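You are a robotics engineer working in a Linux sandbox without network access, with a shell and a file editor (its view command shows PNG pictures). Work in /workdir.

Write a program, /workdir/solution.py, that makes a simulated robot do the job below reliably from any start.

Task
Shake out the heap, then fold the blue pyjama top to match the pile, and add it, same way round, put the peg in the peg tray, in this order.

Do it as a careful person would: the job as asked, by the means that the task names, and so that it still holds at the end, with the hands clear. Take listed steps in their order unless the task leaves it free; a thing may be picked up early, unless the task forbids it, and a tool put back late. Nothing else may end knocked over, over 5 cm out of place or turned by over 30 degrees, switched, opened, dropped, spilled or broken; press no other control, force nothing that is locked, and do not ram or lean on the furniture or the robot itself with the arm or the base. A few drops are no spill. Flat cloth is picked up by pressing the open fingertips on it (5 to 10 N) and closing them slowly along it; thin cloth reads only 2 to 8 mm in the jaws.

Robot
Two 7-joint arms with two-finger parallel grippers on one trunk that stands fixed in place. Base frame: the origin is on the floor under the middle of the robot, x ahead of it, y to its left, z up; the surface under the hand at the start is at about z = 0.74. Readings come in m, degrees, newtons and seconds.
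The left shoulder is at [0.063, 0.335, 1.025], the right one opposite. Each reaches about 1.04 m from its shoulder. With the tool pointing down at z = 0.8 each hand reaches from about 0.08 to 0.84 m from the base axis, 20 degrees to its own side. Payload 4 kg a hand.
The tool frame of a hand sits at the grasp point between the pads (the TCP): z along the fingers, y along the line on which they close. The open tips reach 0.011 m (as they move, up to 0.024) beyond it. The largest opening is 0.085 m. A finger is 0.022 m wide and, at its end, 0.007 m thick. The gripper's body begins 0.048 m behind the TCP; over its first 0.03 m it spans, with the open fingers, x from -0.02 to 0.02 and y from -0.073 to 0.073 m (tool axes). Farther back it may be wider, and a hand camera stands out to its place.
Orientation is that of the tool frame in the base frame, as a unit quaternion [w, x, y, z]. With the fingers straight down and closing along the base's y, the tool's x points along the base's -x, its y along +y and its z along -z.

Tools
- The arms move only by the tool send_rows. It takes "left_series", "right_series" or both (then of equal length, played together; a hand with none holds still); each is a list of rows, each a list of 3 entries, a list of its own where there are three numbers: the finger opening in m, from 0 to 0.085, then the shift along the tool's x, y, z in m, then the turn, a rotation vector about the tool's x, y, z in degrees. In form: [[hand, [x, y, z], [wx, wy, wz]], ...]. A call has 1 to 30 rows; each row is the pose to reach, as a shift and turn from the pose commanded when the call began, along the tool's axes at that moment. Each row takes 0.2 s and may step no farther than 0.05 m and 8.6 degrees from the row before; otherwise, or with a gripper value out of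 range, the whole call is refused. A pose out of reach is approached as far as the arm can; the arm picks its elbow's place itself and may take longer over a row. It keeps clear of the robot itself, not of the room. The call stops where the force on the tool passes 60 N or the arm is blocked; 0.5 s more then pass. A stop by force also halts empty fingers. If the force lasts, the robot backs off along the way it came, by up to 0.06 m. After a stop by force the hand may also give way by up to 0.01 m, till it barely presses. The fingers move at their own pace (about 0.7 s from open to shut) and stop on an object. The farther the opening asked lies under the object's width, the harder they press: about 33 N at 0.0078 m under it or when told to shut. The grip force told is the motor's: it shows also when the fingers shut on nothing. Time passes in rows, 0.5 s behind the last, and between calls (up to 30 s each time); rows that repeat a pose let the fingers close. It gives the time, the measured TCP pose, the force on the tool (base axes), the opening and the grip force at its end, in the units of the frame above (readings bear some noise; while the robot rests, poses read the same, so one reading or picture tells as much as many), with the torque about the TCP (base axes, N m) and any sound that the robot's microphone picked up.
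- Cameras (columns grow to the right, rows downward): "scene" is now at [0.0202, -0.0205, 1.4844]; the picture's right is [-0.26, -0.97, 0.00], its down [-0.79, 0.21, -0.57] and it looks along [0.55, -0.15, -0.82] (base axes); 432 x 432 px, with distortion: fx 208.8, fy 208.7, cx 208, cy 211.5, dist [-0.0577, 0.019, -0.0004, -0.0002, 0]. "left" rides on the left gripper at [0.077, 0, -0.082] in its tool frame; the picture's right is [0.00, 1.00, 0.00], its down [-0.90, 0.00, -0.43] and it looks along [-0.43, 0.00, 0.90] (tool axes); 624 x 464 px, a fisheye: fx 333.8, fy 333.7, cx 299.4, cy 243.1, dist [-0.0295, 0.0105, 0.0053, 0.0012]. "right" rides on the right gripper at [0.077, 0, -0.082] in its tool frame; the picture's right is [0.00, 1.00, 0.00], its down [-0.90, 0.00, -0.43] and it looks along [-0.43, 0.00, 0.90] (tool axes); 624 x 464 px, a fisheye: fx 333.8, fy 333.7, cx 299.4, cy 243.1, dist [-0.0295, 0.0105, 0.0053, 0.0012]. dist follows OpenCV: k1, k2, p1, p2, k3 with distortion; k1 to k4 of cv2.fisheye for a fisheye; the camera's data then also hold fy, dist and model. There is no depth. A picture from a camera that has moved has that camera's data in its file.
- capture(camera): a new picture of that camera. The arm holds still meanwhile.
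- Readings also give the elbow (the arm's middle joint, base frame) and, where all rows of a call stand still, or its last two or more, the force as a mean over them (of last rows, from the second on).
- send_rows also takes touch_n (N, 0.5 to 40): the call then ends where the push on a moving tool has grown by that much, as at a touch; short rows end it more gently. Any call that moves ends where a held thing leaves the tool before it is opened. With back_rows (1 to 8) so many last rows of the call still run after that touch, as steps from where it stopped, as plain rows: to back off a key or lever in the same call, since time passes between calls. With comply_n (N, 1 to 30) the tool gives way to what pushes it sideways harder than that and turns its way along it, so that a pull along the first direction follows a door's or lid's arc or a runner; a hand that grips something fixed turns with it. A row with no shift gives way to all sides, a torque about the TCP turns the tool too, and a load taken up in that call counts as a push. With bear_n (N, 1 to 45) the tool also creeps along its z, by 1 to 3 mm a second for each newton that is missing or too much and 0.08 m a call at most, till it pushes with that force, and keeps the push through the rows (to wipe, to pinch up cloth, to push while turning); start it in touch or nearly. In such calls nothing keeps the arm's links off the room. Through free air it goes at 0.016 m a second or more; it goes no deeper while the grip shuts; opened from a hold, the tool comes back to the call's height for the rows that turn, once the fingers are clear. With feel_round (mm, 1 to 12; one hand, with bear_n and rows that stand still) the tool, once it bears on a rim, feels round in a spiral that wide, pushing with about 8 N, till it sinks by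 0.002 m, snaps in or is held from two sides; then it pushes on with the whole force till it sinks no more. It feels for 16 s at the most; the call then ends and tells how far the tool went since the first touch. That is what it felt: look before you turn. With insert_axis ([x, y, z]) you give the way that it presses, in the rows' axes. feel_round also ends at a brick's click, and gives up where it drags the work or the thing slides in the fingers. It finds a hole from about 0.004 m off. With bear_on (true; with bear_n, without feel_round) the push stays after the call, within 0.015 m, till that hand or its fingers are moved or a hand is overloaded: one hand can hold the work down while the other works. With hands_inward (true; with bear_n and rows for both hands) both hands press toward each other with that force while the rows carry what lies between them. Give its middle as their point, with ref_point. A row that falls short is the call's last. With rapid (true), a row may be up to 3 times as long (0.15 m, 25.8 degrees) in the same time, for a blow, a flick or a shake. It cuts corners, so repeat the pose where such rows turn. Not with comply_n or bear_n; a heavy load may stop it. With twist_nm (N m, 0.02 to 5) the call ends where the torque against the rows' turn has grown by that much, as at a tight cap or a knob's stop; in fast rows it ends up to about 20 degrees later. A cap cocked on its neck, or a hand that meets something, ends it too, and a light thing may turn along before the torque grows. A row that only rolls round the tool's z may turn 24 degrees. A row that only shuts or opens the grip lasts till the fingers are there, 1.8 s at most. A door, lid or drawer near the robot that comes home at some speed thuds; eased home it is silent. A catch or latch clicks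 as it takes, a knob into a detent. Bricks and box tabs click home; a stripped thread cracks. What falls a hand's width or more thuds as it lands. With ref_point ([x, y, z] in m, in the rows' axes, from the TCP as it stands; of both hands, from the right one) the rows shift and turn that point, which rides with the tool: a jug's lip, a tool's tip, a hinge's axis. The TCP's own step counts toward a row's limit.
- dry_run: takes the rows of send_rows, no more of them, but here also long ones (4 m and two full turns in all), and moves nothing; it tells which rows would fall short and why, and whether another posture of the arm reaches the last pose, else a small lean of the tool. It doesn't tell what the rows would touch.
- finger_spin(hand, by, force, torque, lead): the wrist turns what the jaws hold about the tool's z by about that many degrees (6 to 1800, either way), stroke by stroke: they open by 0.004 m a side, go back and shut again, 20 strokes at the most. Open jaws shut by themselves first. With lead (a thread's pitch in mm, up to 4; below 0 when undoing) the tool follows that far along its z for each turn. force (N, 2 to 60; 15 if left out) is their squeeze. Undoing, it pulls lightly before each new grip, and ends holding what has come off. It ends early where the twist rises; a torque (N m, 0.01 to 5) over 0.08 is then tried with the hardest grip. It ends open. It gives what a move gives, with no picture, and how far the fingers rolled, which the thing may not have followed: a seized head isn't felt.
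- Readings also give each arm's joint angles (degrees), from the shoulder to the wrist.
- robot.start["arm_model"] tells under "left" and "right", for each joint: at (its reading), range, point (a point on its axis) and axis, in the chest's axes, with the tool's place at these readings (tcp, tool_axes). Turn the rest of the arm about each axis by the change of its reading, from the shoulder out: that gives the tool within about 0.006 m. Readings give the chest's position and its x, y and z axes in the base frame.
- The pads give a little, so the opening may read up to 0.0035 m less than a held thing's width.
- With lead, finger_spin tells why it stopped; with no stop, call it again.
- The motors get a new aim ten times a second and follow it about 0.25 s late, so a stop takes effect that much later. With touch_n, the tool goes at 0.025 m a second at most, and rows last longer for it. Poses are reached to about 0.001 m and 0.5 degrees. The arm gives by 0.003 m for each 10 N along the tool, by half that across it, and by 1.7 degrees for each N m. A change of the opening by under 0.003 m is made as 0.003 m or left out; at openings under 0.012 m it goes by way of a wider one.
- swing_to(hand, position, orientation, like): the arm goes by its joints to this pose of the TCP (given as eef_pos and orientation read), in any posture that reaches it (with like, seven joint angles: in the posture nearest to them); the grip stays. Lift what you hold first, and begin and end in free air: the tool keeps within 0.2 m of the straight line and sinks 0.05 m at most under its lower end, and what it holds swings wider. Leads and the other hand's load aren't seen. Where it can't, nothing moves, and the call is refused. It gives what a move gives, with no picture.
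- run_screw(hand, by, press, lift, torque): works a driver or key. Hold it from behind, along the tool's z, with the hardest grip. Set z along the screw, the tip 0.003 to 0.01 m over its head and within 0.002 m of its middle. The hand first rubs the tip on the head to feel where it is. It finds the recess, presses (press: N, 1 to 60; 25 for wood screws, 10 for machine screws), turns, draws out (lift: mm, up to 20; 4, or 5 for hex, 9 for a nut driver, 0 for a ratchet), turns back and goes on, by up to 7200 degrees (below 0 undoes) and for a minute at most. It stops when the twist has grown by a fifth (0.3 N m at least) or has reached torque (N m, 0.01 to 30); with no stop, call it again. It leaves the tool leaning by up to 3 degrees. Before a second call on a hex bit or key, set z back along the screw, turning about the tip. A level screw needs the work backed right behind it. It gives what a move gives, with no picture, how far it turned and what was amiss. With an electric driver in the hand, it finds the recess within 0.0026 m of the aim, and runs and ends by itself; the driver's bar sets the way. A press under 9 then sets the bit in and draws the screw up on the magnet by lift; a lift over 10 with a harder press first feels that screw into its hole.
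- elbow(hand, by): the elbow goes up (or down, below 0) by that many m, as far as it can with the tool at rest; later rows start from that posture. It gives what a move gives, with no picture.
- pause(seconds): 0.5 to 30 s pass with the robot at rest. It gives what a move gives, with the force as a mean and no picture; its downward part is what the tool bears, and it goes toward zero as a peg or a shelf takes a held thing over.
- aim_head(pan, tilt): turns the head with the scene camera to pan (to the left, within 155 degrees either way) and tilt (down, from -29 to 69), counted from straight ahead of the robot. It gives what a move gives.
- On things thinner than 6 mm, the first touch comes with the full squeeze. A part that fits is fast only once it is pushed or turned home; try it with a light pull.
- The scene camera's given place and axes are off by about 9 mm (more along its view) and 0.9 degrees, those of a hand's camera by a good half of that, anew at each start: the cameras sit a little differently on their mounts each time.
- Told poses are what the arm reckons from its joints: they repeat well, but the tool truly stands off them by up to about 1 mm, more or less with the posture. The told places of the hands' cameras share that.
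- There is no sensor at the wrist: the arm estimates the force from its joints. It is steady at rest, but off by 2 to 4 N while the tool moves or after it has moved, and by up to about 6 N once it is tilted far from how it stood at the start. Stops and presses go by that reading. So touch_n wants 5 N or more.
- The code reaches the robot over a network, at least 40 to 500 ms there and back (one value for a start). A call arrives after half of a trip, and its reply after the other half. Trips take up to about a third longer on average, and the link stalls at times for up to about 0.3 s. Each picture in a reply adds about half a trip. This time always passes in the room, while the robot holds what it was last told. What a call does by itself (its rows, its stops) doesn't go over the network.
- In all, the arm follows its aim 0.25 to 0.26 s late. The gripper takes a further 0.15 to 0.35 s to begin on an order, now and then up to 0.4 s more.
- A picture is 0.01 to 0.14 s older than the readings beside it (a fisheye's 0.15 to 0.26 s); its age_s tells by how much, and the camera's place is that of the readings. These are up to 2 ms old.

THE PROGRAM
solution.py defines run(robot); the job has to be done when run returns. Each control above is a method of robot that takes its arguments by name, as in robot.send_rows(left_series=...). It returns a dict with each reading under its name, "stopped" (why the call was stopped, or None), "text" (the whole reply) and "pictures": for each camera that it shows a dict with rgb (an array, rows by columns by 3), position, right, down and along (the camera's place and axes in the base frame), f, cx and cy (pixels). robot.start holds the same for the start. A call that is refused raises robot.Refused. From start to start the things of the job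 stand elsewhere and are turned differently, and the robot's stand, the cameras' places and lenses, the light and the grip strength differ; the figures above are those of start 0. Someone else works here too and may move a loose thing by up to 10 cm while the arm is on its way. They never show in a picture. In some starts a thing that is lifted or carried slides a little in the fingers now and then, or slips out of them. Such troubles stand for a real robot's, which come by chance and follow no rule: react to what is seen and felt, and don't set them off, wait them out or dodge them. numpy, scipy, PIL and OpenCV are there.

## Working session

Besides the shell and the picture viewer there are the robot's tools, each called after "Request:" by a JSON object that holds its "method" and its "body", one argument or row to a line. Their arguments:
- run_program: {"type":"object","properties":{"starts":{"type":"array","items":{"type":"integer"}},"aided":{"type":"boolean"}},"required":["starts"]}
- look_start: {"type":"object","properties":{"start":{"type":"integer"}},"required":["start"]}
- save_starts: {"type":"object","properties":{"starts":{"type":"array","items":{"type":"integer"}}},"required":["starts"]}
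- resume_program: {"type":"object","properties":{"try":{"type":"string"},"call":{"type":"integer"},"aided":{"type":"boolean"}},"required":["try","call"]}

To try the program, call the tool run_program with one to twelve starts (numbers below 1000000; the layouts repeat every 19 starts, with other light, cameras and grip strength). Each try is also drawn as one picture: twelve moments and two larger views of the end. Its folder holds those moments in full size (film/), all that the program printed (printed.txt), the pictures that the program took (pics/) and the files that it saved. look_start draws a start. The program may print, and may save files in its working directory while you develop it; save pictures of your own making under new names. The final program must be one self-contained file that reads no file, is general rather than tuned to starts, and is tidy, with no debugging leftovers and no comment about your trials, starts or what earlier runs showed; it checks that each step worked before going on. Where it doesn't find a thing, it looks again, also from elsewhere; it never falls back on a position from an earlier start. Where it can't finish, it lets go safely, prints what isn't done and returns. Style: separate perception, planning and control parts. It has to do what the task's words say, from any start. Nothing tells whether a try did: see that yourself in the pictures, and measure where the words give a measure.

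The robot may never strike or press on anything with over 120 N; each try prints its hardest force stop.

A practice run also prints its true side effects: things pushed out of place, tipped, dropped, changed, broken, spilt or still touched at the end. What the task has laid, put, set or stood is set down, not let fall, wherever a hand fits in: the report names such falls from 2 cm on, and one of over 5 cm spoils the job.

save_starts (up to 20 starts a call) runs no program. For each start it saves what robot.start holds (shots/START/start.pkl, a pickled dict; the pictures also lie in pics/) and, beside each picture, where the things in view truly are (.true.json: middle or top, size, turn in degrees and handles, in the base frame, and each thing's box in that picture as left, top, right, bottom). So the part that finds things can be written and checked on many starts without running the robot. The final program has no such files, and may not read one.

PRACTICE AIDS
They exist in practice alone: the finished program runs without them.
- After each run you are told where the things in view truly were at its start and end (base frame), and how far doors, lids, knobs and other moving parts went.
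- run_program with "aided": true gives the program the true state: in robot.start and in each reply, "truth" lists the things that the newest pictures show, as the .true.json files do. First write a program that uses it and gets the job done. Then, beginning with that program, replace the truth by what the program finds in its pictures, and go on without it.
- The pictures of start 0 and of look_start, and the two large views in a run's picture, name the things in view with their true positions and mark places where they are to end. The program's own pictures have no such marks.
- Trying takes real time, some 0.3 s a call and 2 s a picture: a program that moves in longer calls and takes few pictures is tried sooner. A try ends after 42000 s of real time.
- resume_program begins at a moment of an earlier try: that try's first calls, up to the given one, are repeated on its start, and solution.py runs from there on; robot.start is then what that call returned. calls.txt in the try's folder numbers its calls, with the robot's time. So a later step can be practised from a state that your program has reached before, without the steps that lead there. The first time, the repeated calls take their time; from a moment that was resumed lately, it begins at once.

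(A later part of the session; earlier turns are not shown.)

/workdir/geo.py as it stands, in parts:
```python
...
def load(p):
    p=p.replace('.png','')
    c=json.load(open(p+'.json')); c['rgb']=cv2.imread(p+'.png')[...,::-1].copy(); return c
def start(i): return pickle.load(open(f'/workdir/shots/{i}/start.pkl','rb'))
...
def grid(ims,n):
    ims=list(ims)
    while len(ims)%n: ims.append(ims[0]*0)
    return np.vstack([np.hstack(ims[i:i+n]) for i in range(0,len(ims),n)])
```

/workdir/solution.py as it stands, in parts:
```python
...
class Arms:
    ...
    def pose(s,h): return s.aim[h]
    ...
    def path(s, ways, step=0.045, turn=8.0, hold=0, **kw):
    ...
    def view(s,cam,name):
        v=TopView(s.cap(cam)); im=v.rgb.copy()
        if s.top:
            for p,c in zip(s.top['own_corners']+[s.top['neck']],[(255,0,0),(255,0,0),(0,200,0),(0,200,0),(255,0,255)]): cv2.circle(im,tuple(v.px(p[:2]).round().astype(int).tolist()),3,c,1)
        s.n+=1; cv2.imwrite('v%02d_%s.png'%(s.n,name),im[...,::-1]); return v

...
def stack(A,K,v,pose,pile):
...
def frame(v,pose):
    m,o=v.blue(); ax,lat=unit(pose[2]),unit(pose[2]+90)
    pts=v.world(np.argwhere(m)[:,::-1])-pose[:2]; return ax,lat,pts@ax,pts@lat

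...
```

View /workdir/view/a.png

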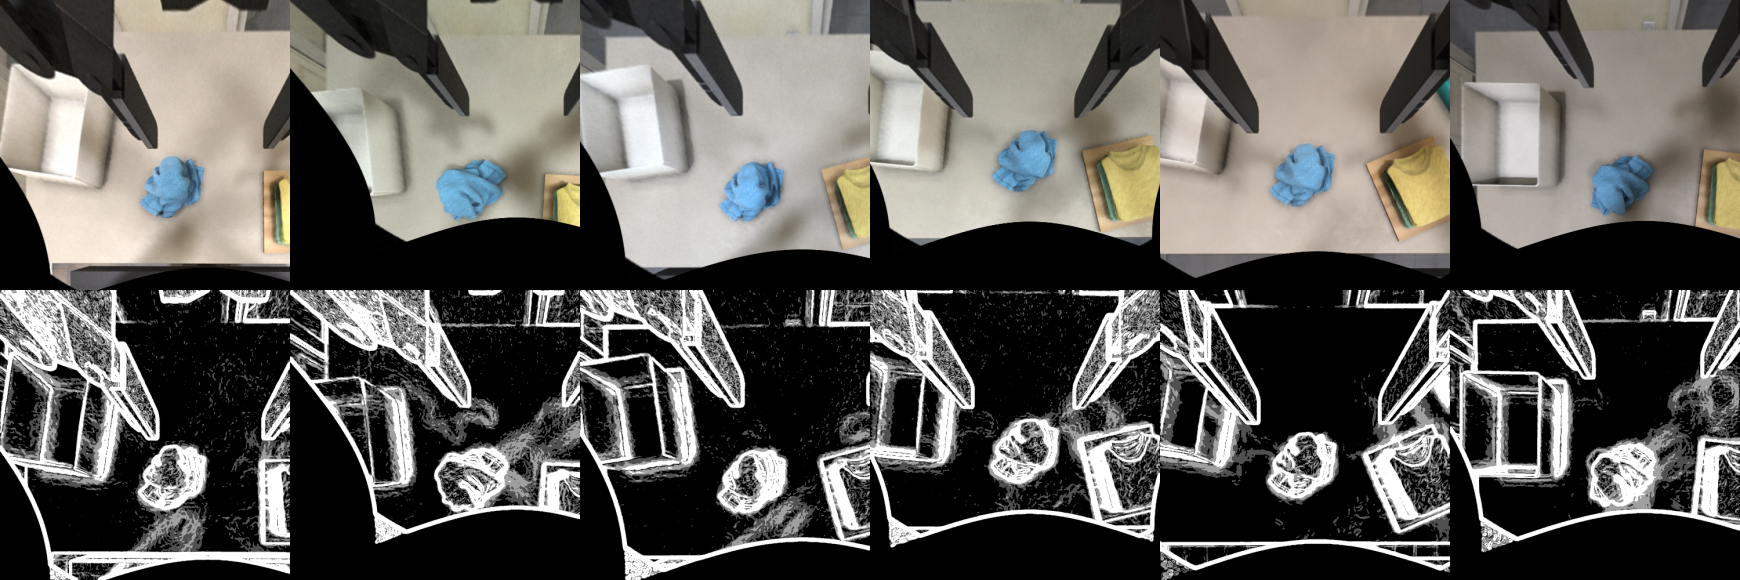

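```bash
cd /workdir; ls src runs | tr '\n' ' '; python3 - <<'EOF'
import geo,numpy as np
for i in (0,1,5,15):
    s=geo.start(i); print(i,s['chest position'],s['head pan, tilt'],s['left_eef_pos'],s['right_eef_pos'],np.round(s['left_joint angles']),np.round(s['right_joint angles']))
    for h in ('left','right'):
        c=s['pictures'][h]; print('  ',{k:(np.round(v,4).tolist() if k not in('model',) else v) for k,v in c.items() if k!='rgb'})
print(s.keys()); print(s['text'][:1500])
EOF
```

```text
runs: 002_start1 003_start0 004_start0 004_start1 004_start4 005_start1 006_start0 006_start1 006_start13 006_start17 006_start5 006_start7 007_start0 008_start5 009_start0 010_start0 011_start0 012_start0 013_start0  src: dev0.py dev1.py dev2.py dev3.py devmodel.py run.py 0 [0.0001, 0.0002, 1.0249] [-15.0, 55.4] [0.3763, -0.0136, 1.0575] [0.4557, -0.3638, 1.0568] [ 33.  24. -22.  76.   9.  82. 125.] [  48.   24.   78.   92.  -24.   83. -148.]
   {'position': [0.2992, -0.0142, 1.1401], 'right': [0.0006, 1.0, 0.0008], 'down': [0.9027, -0.0009, 0.4304], 'along': [0.4304, 0.0003, -0.9027], 'f': 333.8, 'cx': 299.4, 'cy': 243.1, 'fy': 333.7, 'dist': [-0.0295, 0.0105, 0.0053, 0.0012], 'model': 'fisheye', 'age_s': 0.172}
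   {'position': [0.3781, -0.3647, 1.1379], 'right': [-0.0001, 1.0, -0.001], 'down': [0.9016, 0.0006, 0.4326], 'along': [0.4326, -0.0009, -0.9016], 'f': 333.8, 'cx': 299.4, 'cy': 243.1, 'fy': 333.7, 'dist': [-0.0295, 0.0105, 0.0053, 0.0012], 'model': 'fisheye', 'age_s': 0.22}
1 [-0.0, -0.0, 1.0248] [-20.0, 61.6] [0.5374, -0.082, 1.0186] [0.4963, -0.5883, 1.064] [ 36.  50. -16.  36.  12.  95. 135.] [ -11.   30.   36.   68.  -17.   88. -136.]
   {'position': [0.4603, -0.0823, 1.1014], 'right': [0.0014, 1.0, 0.001], 'down': [0.9025, -0.0017, 0.4306], 'along': [0.4306, 0.0003, -0.9025], 'f': 333.8, 'cx': 299.4, 'cy': 243.1, 'fy': 333.7, 'dist': [-0.0295, 0.0105, 0.0053, 0.0012], 'model': 'fisheye', 'age_s': 0.224}
   {'position': [0.4192, -0.5895, 1.1452], 'right': [0.0011, 1.0, 0.0022], 'down': [0.9029, -0.0019, 0.4299], 'along': [0.4299, 0.0015, -0.9029], 'f': 333.8, 'cx': 299.4, 'cy': 243.1, 'fy': 333.7, 'dist': [-0.0295, 0.0105, 0.0053, 0.0012], 'model': 'fisheye', 'age_s': 0.187}
5 [0.0, -0.0001, 1.025] [-5.3, 55.2] [0.4325, 0.1562, 1.0596] [0.4528, -0.3016, 1.1098] [ -6.  19. -44.  86.  13.  80. 142.] [-44.  27. -78.  81.  27.  93. 149.]
   {'position': [0.3552, 0.1561, 1.1422], 'right': [0.0013, 1.0, 0.0001], 'down': [0.9018, -0.0013, 0.4322], 'along': [0.4322, -0.0005, -0.9018], 'f': 333.8, 'cx': 299.4, 'cy': 243.1, 'fy': 333.7, 'dist': [-0.0295, 0.0105, 0.0053, 0.0012], 'model': 'fisheye', 'age_s': 0.207}
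   {'position': [0.3755, -0.3024, 1.1911], 'right': [0.0039, 1.0, 0.001], 'down': [0.9021, -0.0039, 0.4314], 'along': [0.4314, -0.0008, -0.9021], 'f': 333.8, 'cx': 299.4, 'cy': 243.1, 'fy': 333.7, 'dist': [-0.0295, 0.0105, 0.0053, 0.0012], 'model': 'fisheye', 'age_s': 0.247}
15 [-0.0001, 0.0002, 1.0247] [-21.3, 60.3] [0.3759, -0.0122, 1.0985] [0.4455, -0.6063, 1.0437] [ 48.  21.   1.  71.  -0.  88. 133.] [ -16.   24.   31.   78.  -12.   80. -133.]
   {'position': [0.2987, -0.0127, 1.1813], 'right': [-0.0005, 1.0, 0.0018], 'down': [0.9026, -0.0003, 0.4303], 'along': [0.4303, 0.0018, -0.9026], 'f': 333.8, 'cx': 299.4, 'cy': 243.1, 'fy': 333.7, 'dist': [-0.0295, 0.0105, 0.0053, 0.0012], 'model': 'fisheye', 'age_s': 0.216}
   {'position': [0.3683, -0.6074, 1.1248], 'right': [-0.0001, 1.0, 0.0013], 'down': [0.9025, -0.0004, 0.4306], 'along': [0.4306, 0.0012, -0.9025], 'f': 333.8, 'cx': 299.4, 'cy': 243.1, 'fy': 333.7, 'dist': [-0.0295, 0.0105, 0.0053, 0.0012], 'model': 'fisheye', 'age_s': 0.234}
dict_keys(['stopped', 'text', 'time_s', 'left_eef_pos', 'left_orientation', 'left_contact_force', 'left_torque', 'left_gripper_width', 'left_grip_force', 'left_joint angles', 'left_elbow', 'right_eef_pos', 'right_orientation', 'right_contact_force', 'right_torque', 'right_gripper_width', 'right_grip_force', 'right_joint angles', 'right_elbow', 'chest position', 'chest axes', 'head pan, tilt', 'pictures', 'arm_model'])
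time_s: 0.0
left_eef_pos: [0.3759, -0.0122, 1.0985]
left_orientation: [0.0, 0.001, 1.0, 0.0]
left_contact_force: [0.0, 0.0, 0.0]
left_torque: [0.0, 0.0, 0.0]
left_gripper_width: 0.0851
left_grip_force: 0.1
left_joint angles: [47.8, 21.1, 1.1, 70.6, -0.4, 88.3, 133.3]
left_elbow: [0.1661, 0.221, 1.4171]
right_eef_pos: [0.4455, -0.6063, 1.0437]
right_orientation: [0.0, 0.001, 1.0, 0.0]
right_contact_force: [0.0, 0.0, 0.0]
right_torque: [0.0, 0.0, 0.0]
right_gripper_width: 0.0851
right_grip_force: 0.1
right_joint angles: [-16.3, 24.4, 30.6, 78.4, -12.3, 80.4, -133.4]
right_elbow: [0.2282, -0.386, 1.407]
chest position: [-0.0001, 0.0002, 1.0247]
chest axes: [[1.0, -0.0004, 0.0], [0.0004, 1.0, 0.0], [0.0, 0.0, 1.0]]
head pan, tilt: [-21.3, 60.3]
```

```bash
cd /workdir && python3 - <<'EOF'
import geo,cv2,numpy as np
ims=[geo.load(f'shots/{i}/pics/000_{h}.png')['rgb'] for i,h in ((0,'right'),(3,'right'),(5,'left'))]
cv2.imwrite('view/a.png',np.hstack(ims)[...,::-1])
EOF
```

```text
(no output)
```

View /workdir/view/a.png

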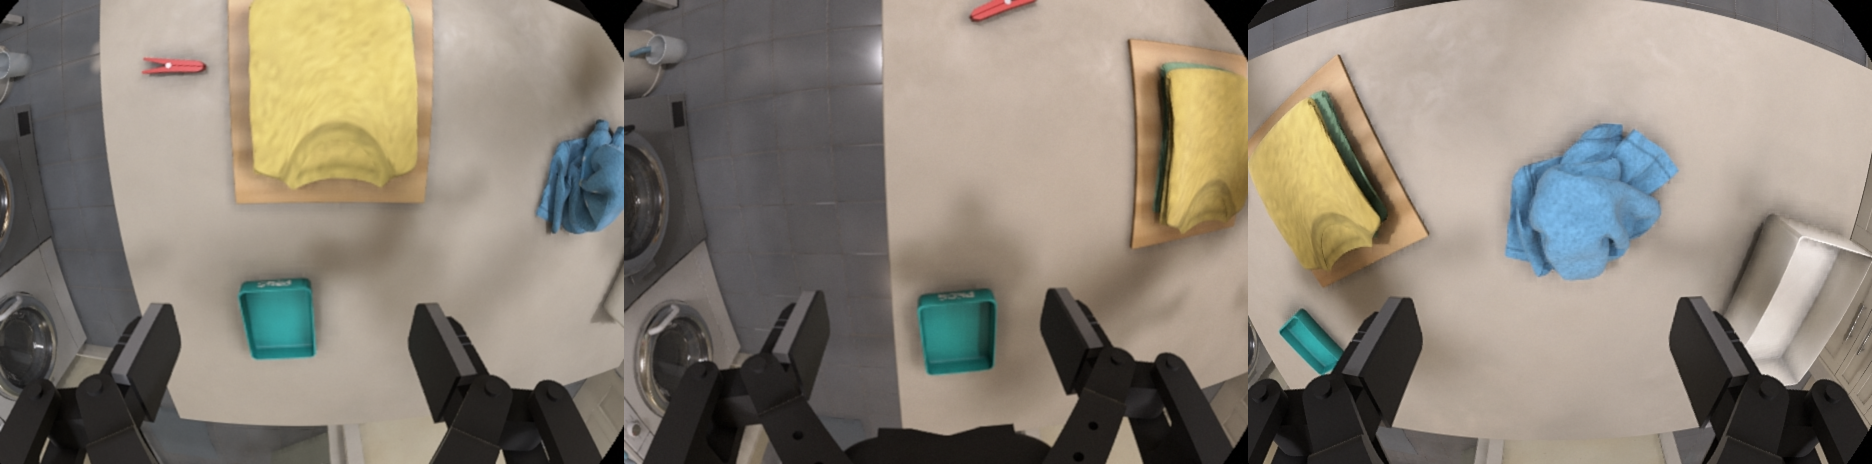

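```bash
cd /workdir && mkdir -p old && mv src/* old/ && cat > src/a_head.py <<'EOF'
"""Shake out the blue pyjama top, fold it, add it to the pile, then put the peg in its tray.

The top is lifted, shaken and dragged out on the table until its hem shows. Held by the hem it is
laid flat on its front, collar toward the robot. Both sides are folded in and the hem is folded up
to the collar. Carrying the packet by its fold turns it over, so it reaches the pile front up.
"""
from collections import namedtuple

import cv2
import numpy as np
from scipy import ndimage, optimize
from scipy.spatial.transform import Rotation

HANDS = ('left', 'right')
TABLE_Z = 0.74
UP = np.array([0.0, 0.0, 1.0])
OPEN = 0.085
TIP = 0.024                                # the nearly shut fingertips reach this far beyond the TCP
CAMERA = np.array([0.077, 0.0, -0.082])    # a hand camera's place in the tool frame

# The cut of a pyjama top lying flat: u runs from the hem to the collar, w across.
LENGTH, HEM = 0.443, 0.151
SIDE = [(0.0, HEM), (0.1, 0.159), (0.25, 0.161)]
SHOULDER = [(0.432, 0.0), (LENGTH, 0.055), (0.395, 0.137)]


class Failed(Exception):
    """A step did not work; the text says what went wrong."""


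def unit(degrees):
    return np.array([np.cos(np.radians(degrees)), np.sin(np.radians(degrees))])


def heading(vector):
    return np.degrees(np.arctan2(vector[1], vector[0]))


def wrapped(degrees):
    return (degrees + 180) % 360 - 180


def length(vectors):
    return np.linalg.norm(vectors, axis=-1)


def spaced(line, step):
    """Points at even steps along a polyline."""
    line = np.asarray(line, float)
    way = np.r_[0, np.cumsum(length(np.diff(line, axis=0)))]
    stops = np.linspace(0, way[-1], int(way[-1] / step) + 1)
    return np.stack([np.interp(stops, way, column) for column in line.T], 1)


class Frame:
    """An origin on the table with axes u and w; u points along angle, w to the left of it."""

    def __init__(self, x, y, angle):
        self.origin, self.angle = np.array([x, y]), angle
        self.axes = np.array([unit(angle), unit(angle + 90)])

    def world(self, uw):
        return self.origin + np.asarray(uw) @ self.axes

    def local(self, xy):
        return (np.asarray(xy) - self.origin) @ self.axes.T


EOF
cat > src/b_perception.py <<'EOF'
# ------------------------------------------------------------------------------------ perception

CELL, GRID, CORNER = 0.002, (500, 750), np.array([1.05, 0.7])
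GRID_XY = CORNER - np.indices(GRID).transpose(1, 2, 0) * CELL


def sample(grid, xy):
    """Values of a table map at points of the base frame."""
    cells = np.moveaxis((CORNER - np.asarray(xy)) / CELL, -1, 0)
    values = ndimage.map_coordinates(grid.astype(np.float32, copy=False), cells.reshape(2, -1), order=1, mode='nearest')
    return values.reshape(cells.shape[1:])


def distance_to(mask):
    return cv2.distanceTransform((~mask).astype(np.uint8), cv2.DIST_L2, cv2.DIST_MASK_PRECISE) * CELL


def project(camera, points):
    """Pixels at which a fisheye camera shows points."""
    x, y, z = np.moveaxis((points - camera['position']) @ camera['axes'].T, -1, 0)
    radius = np.hypot(x, y) + 1e-9
    angle = np.arctan2(radius, z)
    scale = angle * (1 + sum(k * angle ** (2 * n + 2) for n, k in enumerate(camera['dist']))) / radius
    return np.stack([camera['f'] * x * scale + camera['cx'], camera['fy'] * y * scale + camera['cy']], -1)


def clear_pixels(camera, position, rotation):
    """The part of a hand camera's picture that the lens covers and the open gripper leaves free."""
    clear = np.zeros(camera['rgb'].shape[:2], np.uint8)
    cv2.circle(clear, (round(camera['cx']), round(camera['cy'])), round(camera['f']), 1, -1)
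    clear[:3] = clear[-3:] = clear[:, :3] = clear[:, -3:] = 0
    parts = [((-0.016, 0.018), (0.036, 0.058), (-0.035, 0.018)), ((-0.02, 0.025), (0.02, 0.08), (-0.06, -0.018)),
             ((-0.03, 0.03), (0.0, 0.04), (-0.07, -0.04))]
    for xs, ys, zs in parts:
        for side in (1, -1):
            box = np.array([(x, side * y, z) for x in xs for y in np.linspace(*ys, 4) for z in zs])
            pixels = project(camera, position + rotation.apply(box))
            cv2.fillConvexPoly(clear, cv2.convexHull(pixels.astype(np.int32)), 0)
    return clear


class View:
    """A picture redrawn as a map of the level plane at a height over the table."""

    def __init__(self, camera, height=0.003):
        self.camera = camera
        pixels = project(camera, np.dstack([GRID_XY, np.full(GRID, TABLE_Z + height)])).astype(np.float32)
        self.rgb = cv2.remap(camera['rgb'], pixels, None, cv2.INTER_LINEAR)
        self.seen = cv2.remap(camera['clear'], pixels, None, cv2.INTER_NEAREST) > 0
        red, green, blue = np.log(cv2.GaussianBlur(self.rgb.astype(np.float32), (0, 0), 0.8) + 4).transpose(2, 0, 1)
        red, blue = red - green, blue - green
        table = self.seen & (np.abs(red - 0.07) < 0.2) & (np.abs(blue + 0.1) < 0.22)
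        table &= length(GRID_XY - camera['position'][:2]) < 0.45
        if table.sum() < 500:
            raise Failed('the camera does not show the table')
        table &= green >= np.percentile(green[table], 60)
        # Brightness and colour as log ratios to the table top, which cancels the light's cast.
        self.light, self.red, self.blue = (c - np.median(c[table]) for c in (green, red, blue))

    def colour(self, name):
        red, blue = self.red, self.blue
        tests = {'top': lambda: (blue - red > 0.42) & (blue > -0.28 * red),
                 'print': lambda: (blue < -0.1) & (red < 0.15),
                 'pile': lambda: (blue < -0.2) & (red < -0.3 * blue) & (red > -0.7),
                 'peg': lambda: (red > 0.6) & (blue > -0.3),
                 'tray': lambda: (red < -0.6) & (np.abs(blue) < -0.28 * red)}
        return tests[name]() & self.seen & (self.light > -2.3)

    def find(self, name, least, most):
        """The largest patch of a thing's colour whose area lies between least and most, or None."""
        mask = cv2.morphologyEx(self.colour(name).astype(np.uint8), cv2.MORPH_OPEN, np.ones((2, 2), np.uint8), anchor=(0, 0))
        contours = cv2.findContours(mask, cv2.RETR_EXTERNAL, cv2.CHAIN_APPROX_NONE)[0]
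        contours = [c for c in contours if least < cv2.contourArea(c) * CELL ** 2 < most]
        return Patch(self, max(contours, key=cv2.contourArea)) if contours else None

    def detail(self):
        """Brightness without its slow changes: seams, ribs and sharp edges."""
        return cv2.GaussianBlur(self.light, (0, 0), 0.7) - cv2.GaussianBlur(self.light, (0, 0), 3)


class Patch:
    """The area that one thing covers in a view."""

    def __init__(self, view, contour):
        self.view = view
        self.mask = cv2.drawContours(np.zeros(GRID, np.uint8), [contour], -1, 1, -1) > 0
        self.outline = CORNER - contour[:, 0, ::-1] * CELL
        self.points = GRID_XY[self.mask]
        self.middle = self.points.mean(0)
        self.area = len(self.points) * CELL ** 2
        self.distance = distance_to(self.mask) - distance_to(~self.mask)
        self.whole = not (~view.seen & (self.distance < 0.005)).any()

    def rectangle(self):
        """Frame (u along the long side) and size of the smallest rectangle round the patch."""
        middle, size, angle = cv2.minAreaRect(self.outline.astype(np.float32))
        return Frame(*middle, angle + 90 * (size[1] > size[0])), np.array(sorted(size, reverse=True)) + CELL


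EOF
sed -i 's/mask = cv2.morphologyEx(self.colour(name).astype(np.uint8), cv2.MORPH_OPEN, np.ones((2, 2), np.uint8), anchor=(0, 0))/mask = cv2.medianBlur(self.colour(name).astype(np.uint8), 3)/' src/b_perception.py
cat > src/c_planning.py <<'EOF'
# -------------------------------------------------------------------------------------- planning

def fingers_down(yaw, lean=0.0):
    """Tool rotation(s): the jaws close along heading yaw + 90 and lean about that line."""
    yaw, lean = np.broadcast_arrays(yaw, lean)
    return Rotation.from_euler('ZY', np.stack([yaw, 180 + lean], -1), degrees=True)


def camera_pose(xy, height, yaw, pitch=0.0):
    """Tool pose that holds the hand camera over a point, with that point in the free part of the picture."""
    rotation = Rotation.from_euler('y', -pitch, degrees=True) * fingers_down(yaw, 11)
    return np.r_[xy, TABLE_Z + height] - rotation.apply(CAMERA), rotation


class Arm:
    """Kinematic model of one arm; every method works on a batch of postures."""

    RADII = np.array([0.05] * 3 + [0.07] + [0.05] * 4 + [0.055] + [0.045] * 3 + [0.03] * 2 + [0.02, 0.03, 0.04])
    COMFORT = np.array([30, 30, 30, 12, 40, 14, 25])    # joint margins below which a posture costs

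    def __init__(self, start, hand):
        model = start['arm_model'][hand]
        chest, axes = np.array(start['chest position']), np.array(start['chest axes']).T
        self.side = 1 if hand == 'left' else -1
        self.rest = np.array(model['at'])
        self.low, self.high = np.array(model['range']).T
        self.low[3], self.high[3], self.low[5] = 18, self.high[3] + 4, -5    # no straight elbow or wrist
        self.points = np.array(model['point']) @ axes.T + chest
        self.axes = np.array(model['axis']) @ axes.T
        self.axes /= length(self.axes)[:, None]
        self.tcp = axes @ model['tcp'] + chest
        self.tool = axes @ np.array(model['tool_axes']).T
        self.shoulder = self.points[1]
        self.hand_length = length(self.tcp - self.points[5]) + TIP

    def forward(self, joints):
        """TCP, tool axes, joint places and joint axes."""
        turn, shift = np.tile(np.eye(3), (len(joints), 1, 1)), np.zeros((len(joints), 3))
        points, axes = [], []
        for angles, point, axis in zip(np.radians(joints - self.rest).T, self.points, self.axes):
            points.append(turn @ point + shift)
            axes.append(turn @ axis)
            turn = turn @ Rotation.from_rotvec(angles[:, None] * axis).as_matrix()
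            shift = points[-1] - turn @ point
        return turn @ self.tcp + shift, turn @ self.tool, np.stack(points, 1), np.stack(axes, 1)

    def follow(self, joints, position, rotation, steps=2):
        """Postures that the arm takes when it goes to nearby poses with the least joint motion."""
        for _ in range(steps):
            tcp, tool, points, axes = self.forward(joints)
            error = np.hstack([position - tcp, 0.3 * (rotation * Rotation.from_matrix(tool).inv()).as_rotvec()])
            rates = np.concatenate([np.cross(axes, tcp[:, None] - points), 0.3 * axes], 2)
            step = (rates @ np.linalg.solve(rates.transpose(0, 2, 1) @ rates + 2e-4 * np.eye(6), error[..., None]))[..., 0]
            joints = joints + np.degrees(step) / np.maximum(1, 2 * np.abs(step).max(1))[:, None]
        return joints

    def posture(self, position, rotation, swivel):
        """Elbow-up postures for poses, with the elbow swung outward by swivel degrees."""
        bearing = heading((position - self.shoulder).T)
        yaw = heading(rotation.apply([0, 1, 0]).T) - 90
        roll = -self.side * wrapped(yaw - bearing - 180)
        joints = np.tile([0.0, 30, 0, 85, 0, 65, 0], (len(position), 1))
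        joints[:, 0], joints[:, 2], joints[:, 4] = -self.side * bearing - 0.9 * swivel, -1.1 * swivel, 0.6 * swivel
        joints[:, 6] = np.clip(roll - 0.3 * swivel, -160, 160)
        return self.follow(joints, position, rotation, 12)

    def balls(self, joints):
        """Middles of the balls (of RADII) that stand for the links, the gripper and its camera."""
        tcp, tool, points, _ = self.forward(joints)
        x, y, z = tool.transpose(2, 0, 1)
        shoulder, elbow, wrist = points[:, 1], points[:, 3], points[:, 5]
        return np.stack([shoulder + (elbow - shoulder) * t for t in (0.4, 0.6, 0.8, 1)]
                        + [elbow + (wrist - elbow) * t for t in (0.2, 0.4, 0.6, 0.8, 1)]
                        + [tcp - z * back for back in (0.24, 0.17, 0.11)]
                        + [tcp - z * 0.06 + y * out for out in (-0.03, 0.03)]
                        + [tcp, tcp - z * 0.09 + x * 0.077, tcp - z * 0.17 + x * 0.05], 1)


EOF
cat > src/d_control.py <<'EOF'
# --------------------------------------------------------------------------------------- control

class Hands:
    """Moves the hands through poses of the base frame and takes their cameras' pictures."""

    def __init__(self, robot):
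        self.robot, self.reading = robot, robot.start
        self.arms = {hand: Arm(robot.start, hand) for hand in HANDS}
        self.aim = {hand: self.measured(hand) for hand in HANDS}
        self.opening = {hand: min(self.width(hand), OPEN) for hand in HANDS}
        self.camera_shift = {hand: np.zeros(3) for hand in HANDS}

    def call(self, tool, **arguments):
        try:
            self.reading = getattr(self.robot, tool)(**arguments)
        except self.robot.Refused as refusal:
            raise Failed(f'{tool} was refused: {refusal}') from None
        return self.reading

    def measured(self, hand):
        return (np.array(self.reading[hand + '_eef_pos']),
                Rotation.from_quat(np.roll(self.reading[hand + '_orientation'], -1)))

    def width(self, hand):
        return self.reading[hand + '_gripper_width']

    def is_at(self, hand, pose, near=0.003, turned=1.0):
        position, rotation = self.measured(hand)
        return length(position - pose[0]) < near and np.degrees((rotation.inv() * pose[1]).magnitude()) < turned

    def picture(self, hand):
        """A picture taken past the open fingers, with the camera's corrected place."""
        if self.opening[hand] < OPEN - 0.002:
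            self.set_opening({hand: OPEN})
        camera = dict(self.call('capture', camera=hand)['pictures'][hand])
        camera['axes'] = np.array([camera[name] for name in ('right', 'down', 'along')])
        camera['position'] = np.array(camera['position']) + self.camera_shift[hand] @ camera['axes']
        camera['clear'] = clear_pixels(camera, *self.measured(hand))
        return camera

    def swing(self, hand, pose, posture=None):
        """Take an empty hand through free air to a pose."""
        position, rotation = pose
        if posture is None:
            if self.is_at(hand, pose):
                return
            posture = self.arms[hand].posture(position[None], Rotation.concatenate([rotation]), np.array([10.0]))[0]
        self.call('swing_to', hand=hand, position=position.tolist(),
                  orientation=np.roll(rotation.as_quat(), 1).tolist(), like=posture.tolist())
        self.aim[hand] = self.measured(hand)
        if not self.is_at(hand, pose, 0.01, 3):
            raise Failed(f'the {hand} arm was stopped on its way')

    def send(self, rows, **options):
        """Play rows of (position, rotation, opening) per hand. Returns whether they ran to their end."""
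        for first in range(0, len(next(iter(rows.values()))), 30):
            parts = {hand: series[first:first + 30] for hand, series in rows.items()}
            arguments = {}
            for hand, part in parts.items():
                origin, back = self.aim[hand][0], self.aim[hand][1].inv()
                arguments[hand + '_series'] = [
                    [float(opening), back.apply(position - origin).tolist(), (back * rotation).as_rotvec(degrees=True).tolist()]
                    for position, rotation, opening in part]
            stopped = self.call('send_rows', **arguments, **options)['stopped']
            arrived = True
            for hand, part in parts.items():
                position, rotation, self.opening[hand] = part[-1]
                if 'bear_n' in options and not stopped:
                    push = rotation.apply(UP)
                    self.aim[hand] = position + push * ((self.measured(hand)[0] - position) @ push + 0.002), rotation
                else:
                    arrived &= self.is_at(hand, part[-1], 0.02, 8)
                    self.aim[hand] = (position, rotation) if self.is_at(hand, part[-1]) and not stopped else self.measured(hand)
            if stopped or not arrived:
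                return False
        return True

    def move(self, poses, step=0.045, opening=None, **options):
        """Take hands together in straight lines through their lists of poses."""
        rows = {hand: [] for hand in poses}
        last = {hand: self.aim[hand] for hand in poses}
        for goals in zip(*poses.values()):
            legs = {hand: (goal[0] - last[hand][0], (last[hand][1].inv() * goal[1]).as_rotvec())
                    for hand, goal in zip(poses, goals)}
            count = max(int(max(length(shift) / step, np.degrees(length(turn)) / 8)) + 1 for shift, turn in legs.values())
            for hand, (shift, turn) in legs.items():
                rows[hand] += [(last[hand][0] + shift * t, last[hand][1] * Rotation.from_rotvec(turn * t),
                                self.opening[hand] if opening is None else opening) for t in np.arange(1, count + 1) / count]
            last = dict(zip(poses, goals))
        return self.send(rows, **options)

    def shift(self, shifts, **options):
        return self.move({hand: [(self.aim[hand][0] + by, self.aim[hand][1])] for hand, by in shifts.items()}, **options)

    def set_opening(self, openings):
        self.send({hand: [(*self.aim[hand], opening)] for hand, opening in openings.items()})


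EOF
cat > src/devlog.py <<'EOF'


# ======== development only ========
import time, json, pickle, traceback
LOG = open('log.txt', 'w')
np.set_printoptions(precision=3, suppress=True, linewidth=200, legacy='1.25')
def log(*a): print(*a, file=LOG, flush=True)
DEV = dict(calls=0, truth={}, n=0)
def _brief(r):
    out = ['t=%.1f' % r['time_s']]
    for h in HANDS:
        out.append('%s p%s f%s w%.4f q%s' % (h[0].upper(), np.round(r[h+'_eef_pos'], 3).tolist(), r[h+'_contact_force'], r[h+'_gripper_width'], np.round(r[h+'_joint angles']).astype(int).tolist()))
    out += [l for l in r['text'].split('\n') if not l.startswith(('time_s', 'left_', 'right_', 'chest', 'head pan')) and 'allow a turn' not in l]
    if r['stopped']: out.append('STOPPED')
    return ' | '.join(out).replace(', ', ',')
_call = Hands.call
def _logged(self, tool, **kw):
    t = time.time()
    try: r = _call(self, tool, **kw)
    except Failed as e: log('REFUSED', tool, kw.get('hand'), kw.get('position'), e); raise
    DEV['calls'] += 1
    if tool == 'capture':
        DEV['truth'] = {x['name']: x for x in r.get('truth') or [] if 'centre' in x}
        log('#%d cap %s' % (DEV['calls'], kw['camera']), json.dumps({k: v for k, v in DEV['truth'].get('blue pyjama top', {}).items() if k in ('top_z', 'own_corners', 'lies_open', 'neck')}))
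    else:
        name = tool if tool != 'send_rows' else 'rows%d' % len(kw.get('left_series', kw.get('right_series'))) + ''.join(' ' + k for k in kw if 'series' not in k)
        log('#%d %s %.0fs' % (DEV['calls'], name, time.time() - t), _brief(r))
    return r
Hands.call = _logged
EOF
cat > src/run_survey.py <<'EOF'
def run(robot):
    H=Hands(robot); data={'truth':{x['name']:x for x in robot.start['truth'] if 'centre' in x}}
    def snap(name,h,*a):
        H.swing(h,camera_pose(*a)); data[name]=H.picture(h); data['truth'].update(DEV['truth']); return data[name]
    c=snap('r0','right',(0.45,-0.35),0.5,270,10)
    l=snap('l0','left',(0.45,0.1),0.58,90,20)
    heap=View(l).find('top',0.005,1).middle; pile=View(c,0.05).find('pile',0.005,1).middle
    snap('la','left',heap,0.48,250); snap('lb','left',heap,0.48,70)
    snap('lt','left',(0.5,heap[1]+0.1),0.58,90,20)
    snap('ra','right',pile,0.48,110); snap('rb','right',pile,0.48,290); snap('rc','right',pile+[0.12,-0.05],0.48,270,10)
    pickle.dump(data,open('survey.pkl','wb'))
EOF
cat src/a_head.py src/b_perception.py src/c_planning.py src/d_control.py src/devlog.py src/run_survey.py > solution.py
cat > /tmp/t.py <<'EOF'
import sys; sys.path[:0]=['/workdir']
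from solution import *
import geo
s=geo.start(0)
print(fingers_down(0).as_matrix().round(2), fingers_down(90,11).apply([0,0,1]), fingers_down(90,11).apply([-.43,0,.9]))
for h,args in (('left',((0.45,0.1),0.58,90,20)),('left',((0.5,0.3),0.58,90,20)),('left',((0.55,0.05),0.48,250)),('left',((0.55,0.05),0.48,70)),('left',((0.45,0.2),0.48,250)),('right',((0.45,-0.35),0.5,270,10)),('right',((0.36,-0.35),0.48,110)),('right',((0.36,-0.35),0.48,290)),('right',((0.535,-0.3),0.48,110)),('right',((0.655,-0.35),0.48,270,10))):
    a=Arm(s,h); p,R=camera_pose(*args); q=a.posture(p[None],Rotation.concatenate([R]),np.array([10.])); print(h,args,p.round(3),q.round(),length(a.forward(q)[0]-p).round(4))
EOF
cd /tmp && python3 t.py
```

```text
[[-1.  0.  0.]
 [ 0.  1.  0.]
 [-0.  0. -1.]] [-0.    -0.191 -0.982] [ 0.     0.25  -0.966]
left ((0.45, 0.1), 0.58, 90, 20) [0.483 0.16  1.231] [[  7.   5. -14.  72.  -2.  81.  71.]] [0.]
left ((0.5, 0.3), 0.58, 90, 20) [0.533 0.36  1.231] [[-26.  11. -17.  65. -11.  87. 101.]] [0.]
left ((0.55, 0.05), 0.48, 250) [ 0.529 -0.006  1.125] [[  40.   46.   -6.   23.   16.  114. -108.]] [0.]
left ((0.55, 0.05), 0.48, 70) [0.571 0.106 1.125] [[ 12.  37. -13.  42.  -3. 102.  86.]] [0.]
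left ((0.45, 0.2), 0.48, 250) [0.429 0.144 1.125] [[  28.   16.  -10.   75.   13.   93. -107.]] [0.]
right ((0.45, -0.35), 0.5, 270, 10) [ 0.467 -0.41   1.146] [[-35.  10. -17.  80. -11.  85. 110.]] [0.]
right ((0.36, -0.35), 0.48, 110) [ 0.339 -0.294  1.125] [[  4.  -5. -13.  98.  10.  87. -88.]] [0.]
right ((0.36, -0.35), 0.48, 290) [ 0.381 -0.406  1.125] [[-34.   8. -15.  85.  -7.  94. 129.]] [0.]
right ((0.535, -0.3), 0.48, 110) [ 0.514 -0.244  1.125] [[ 12.  20.  -9.  68.  14.  92. -90.]] [0.]
right ((0.655, -0.35), 0.48, 270, 10) [ 0.672 -0.41   1.126] [[-18.  41. -14.  35.  -3.  97.  99.]] [0.]
```

```bash
cd /workdir && sed -i 's/0\.48,/0.45,/g' src/run_survey.py && cat src/a_head.py src/b_perception.py src/c_planning.py src/d_control.py src/devlog.py src/run_survey.py > solution.py
```

```text
(no output)
```

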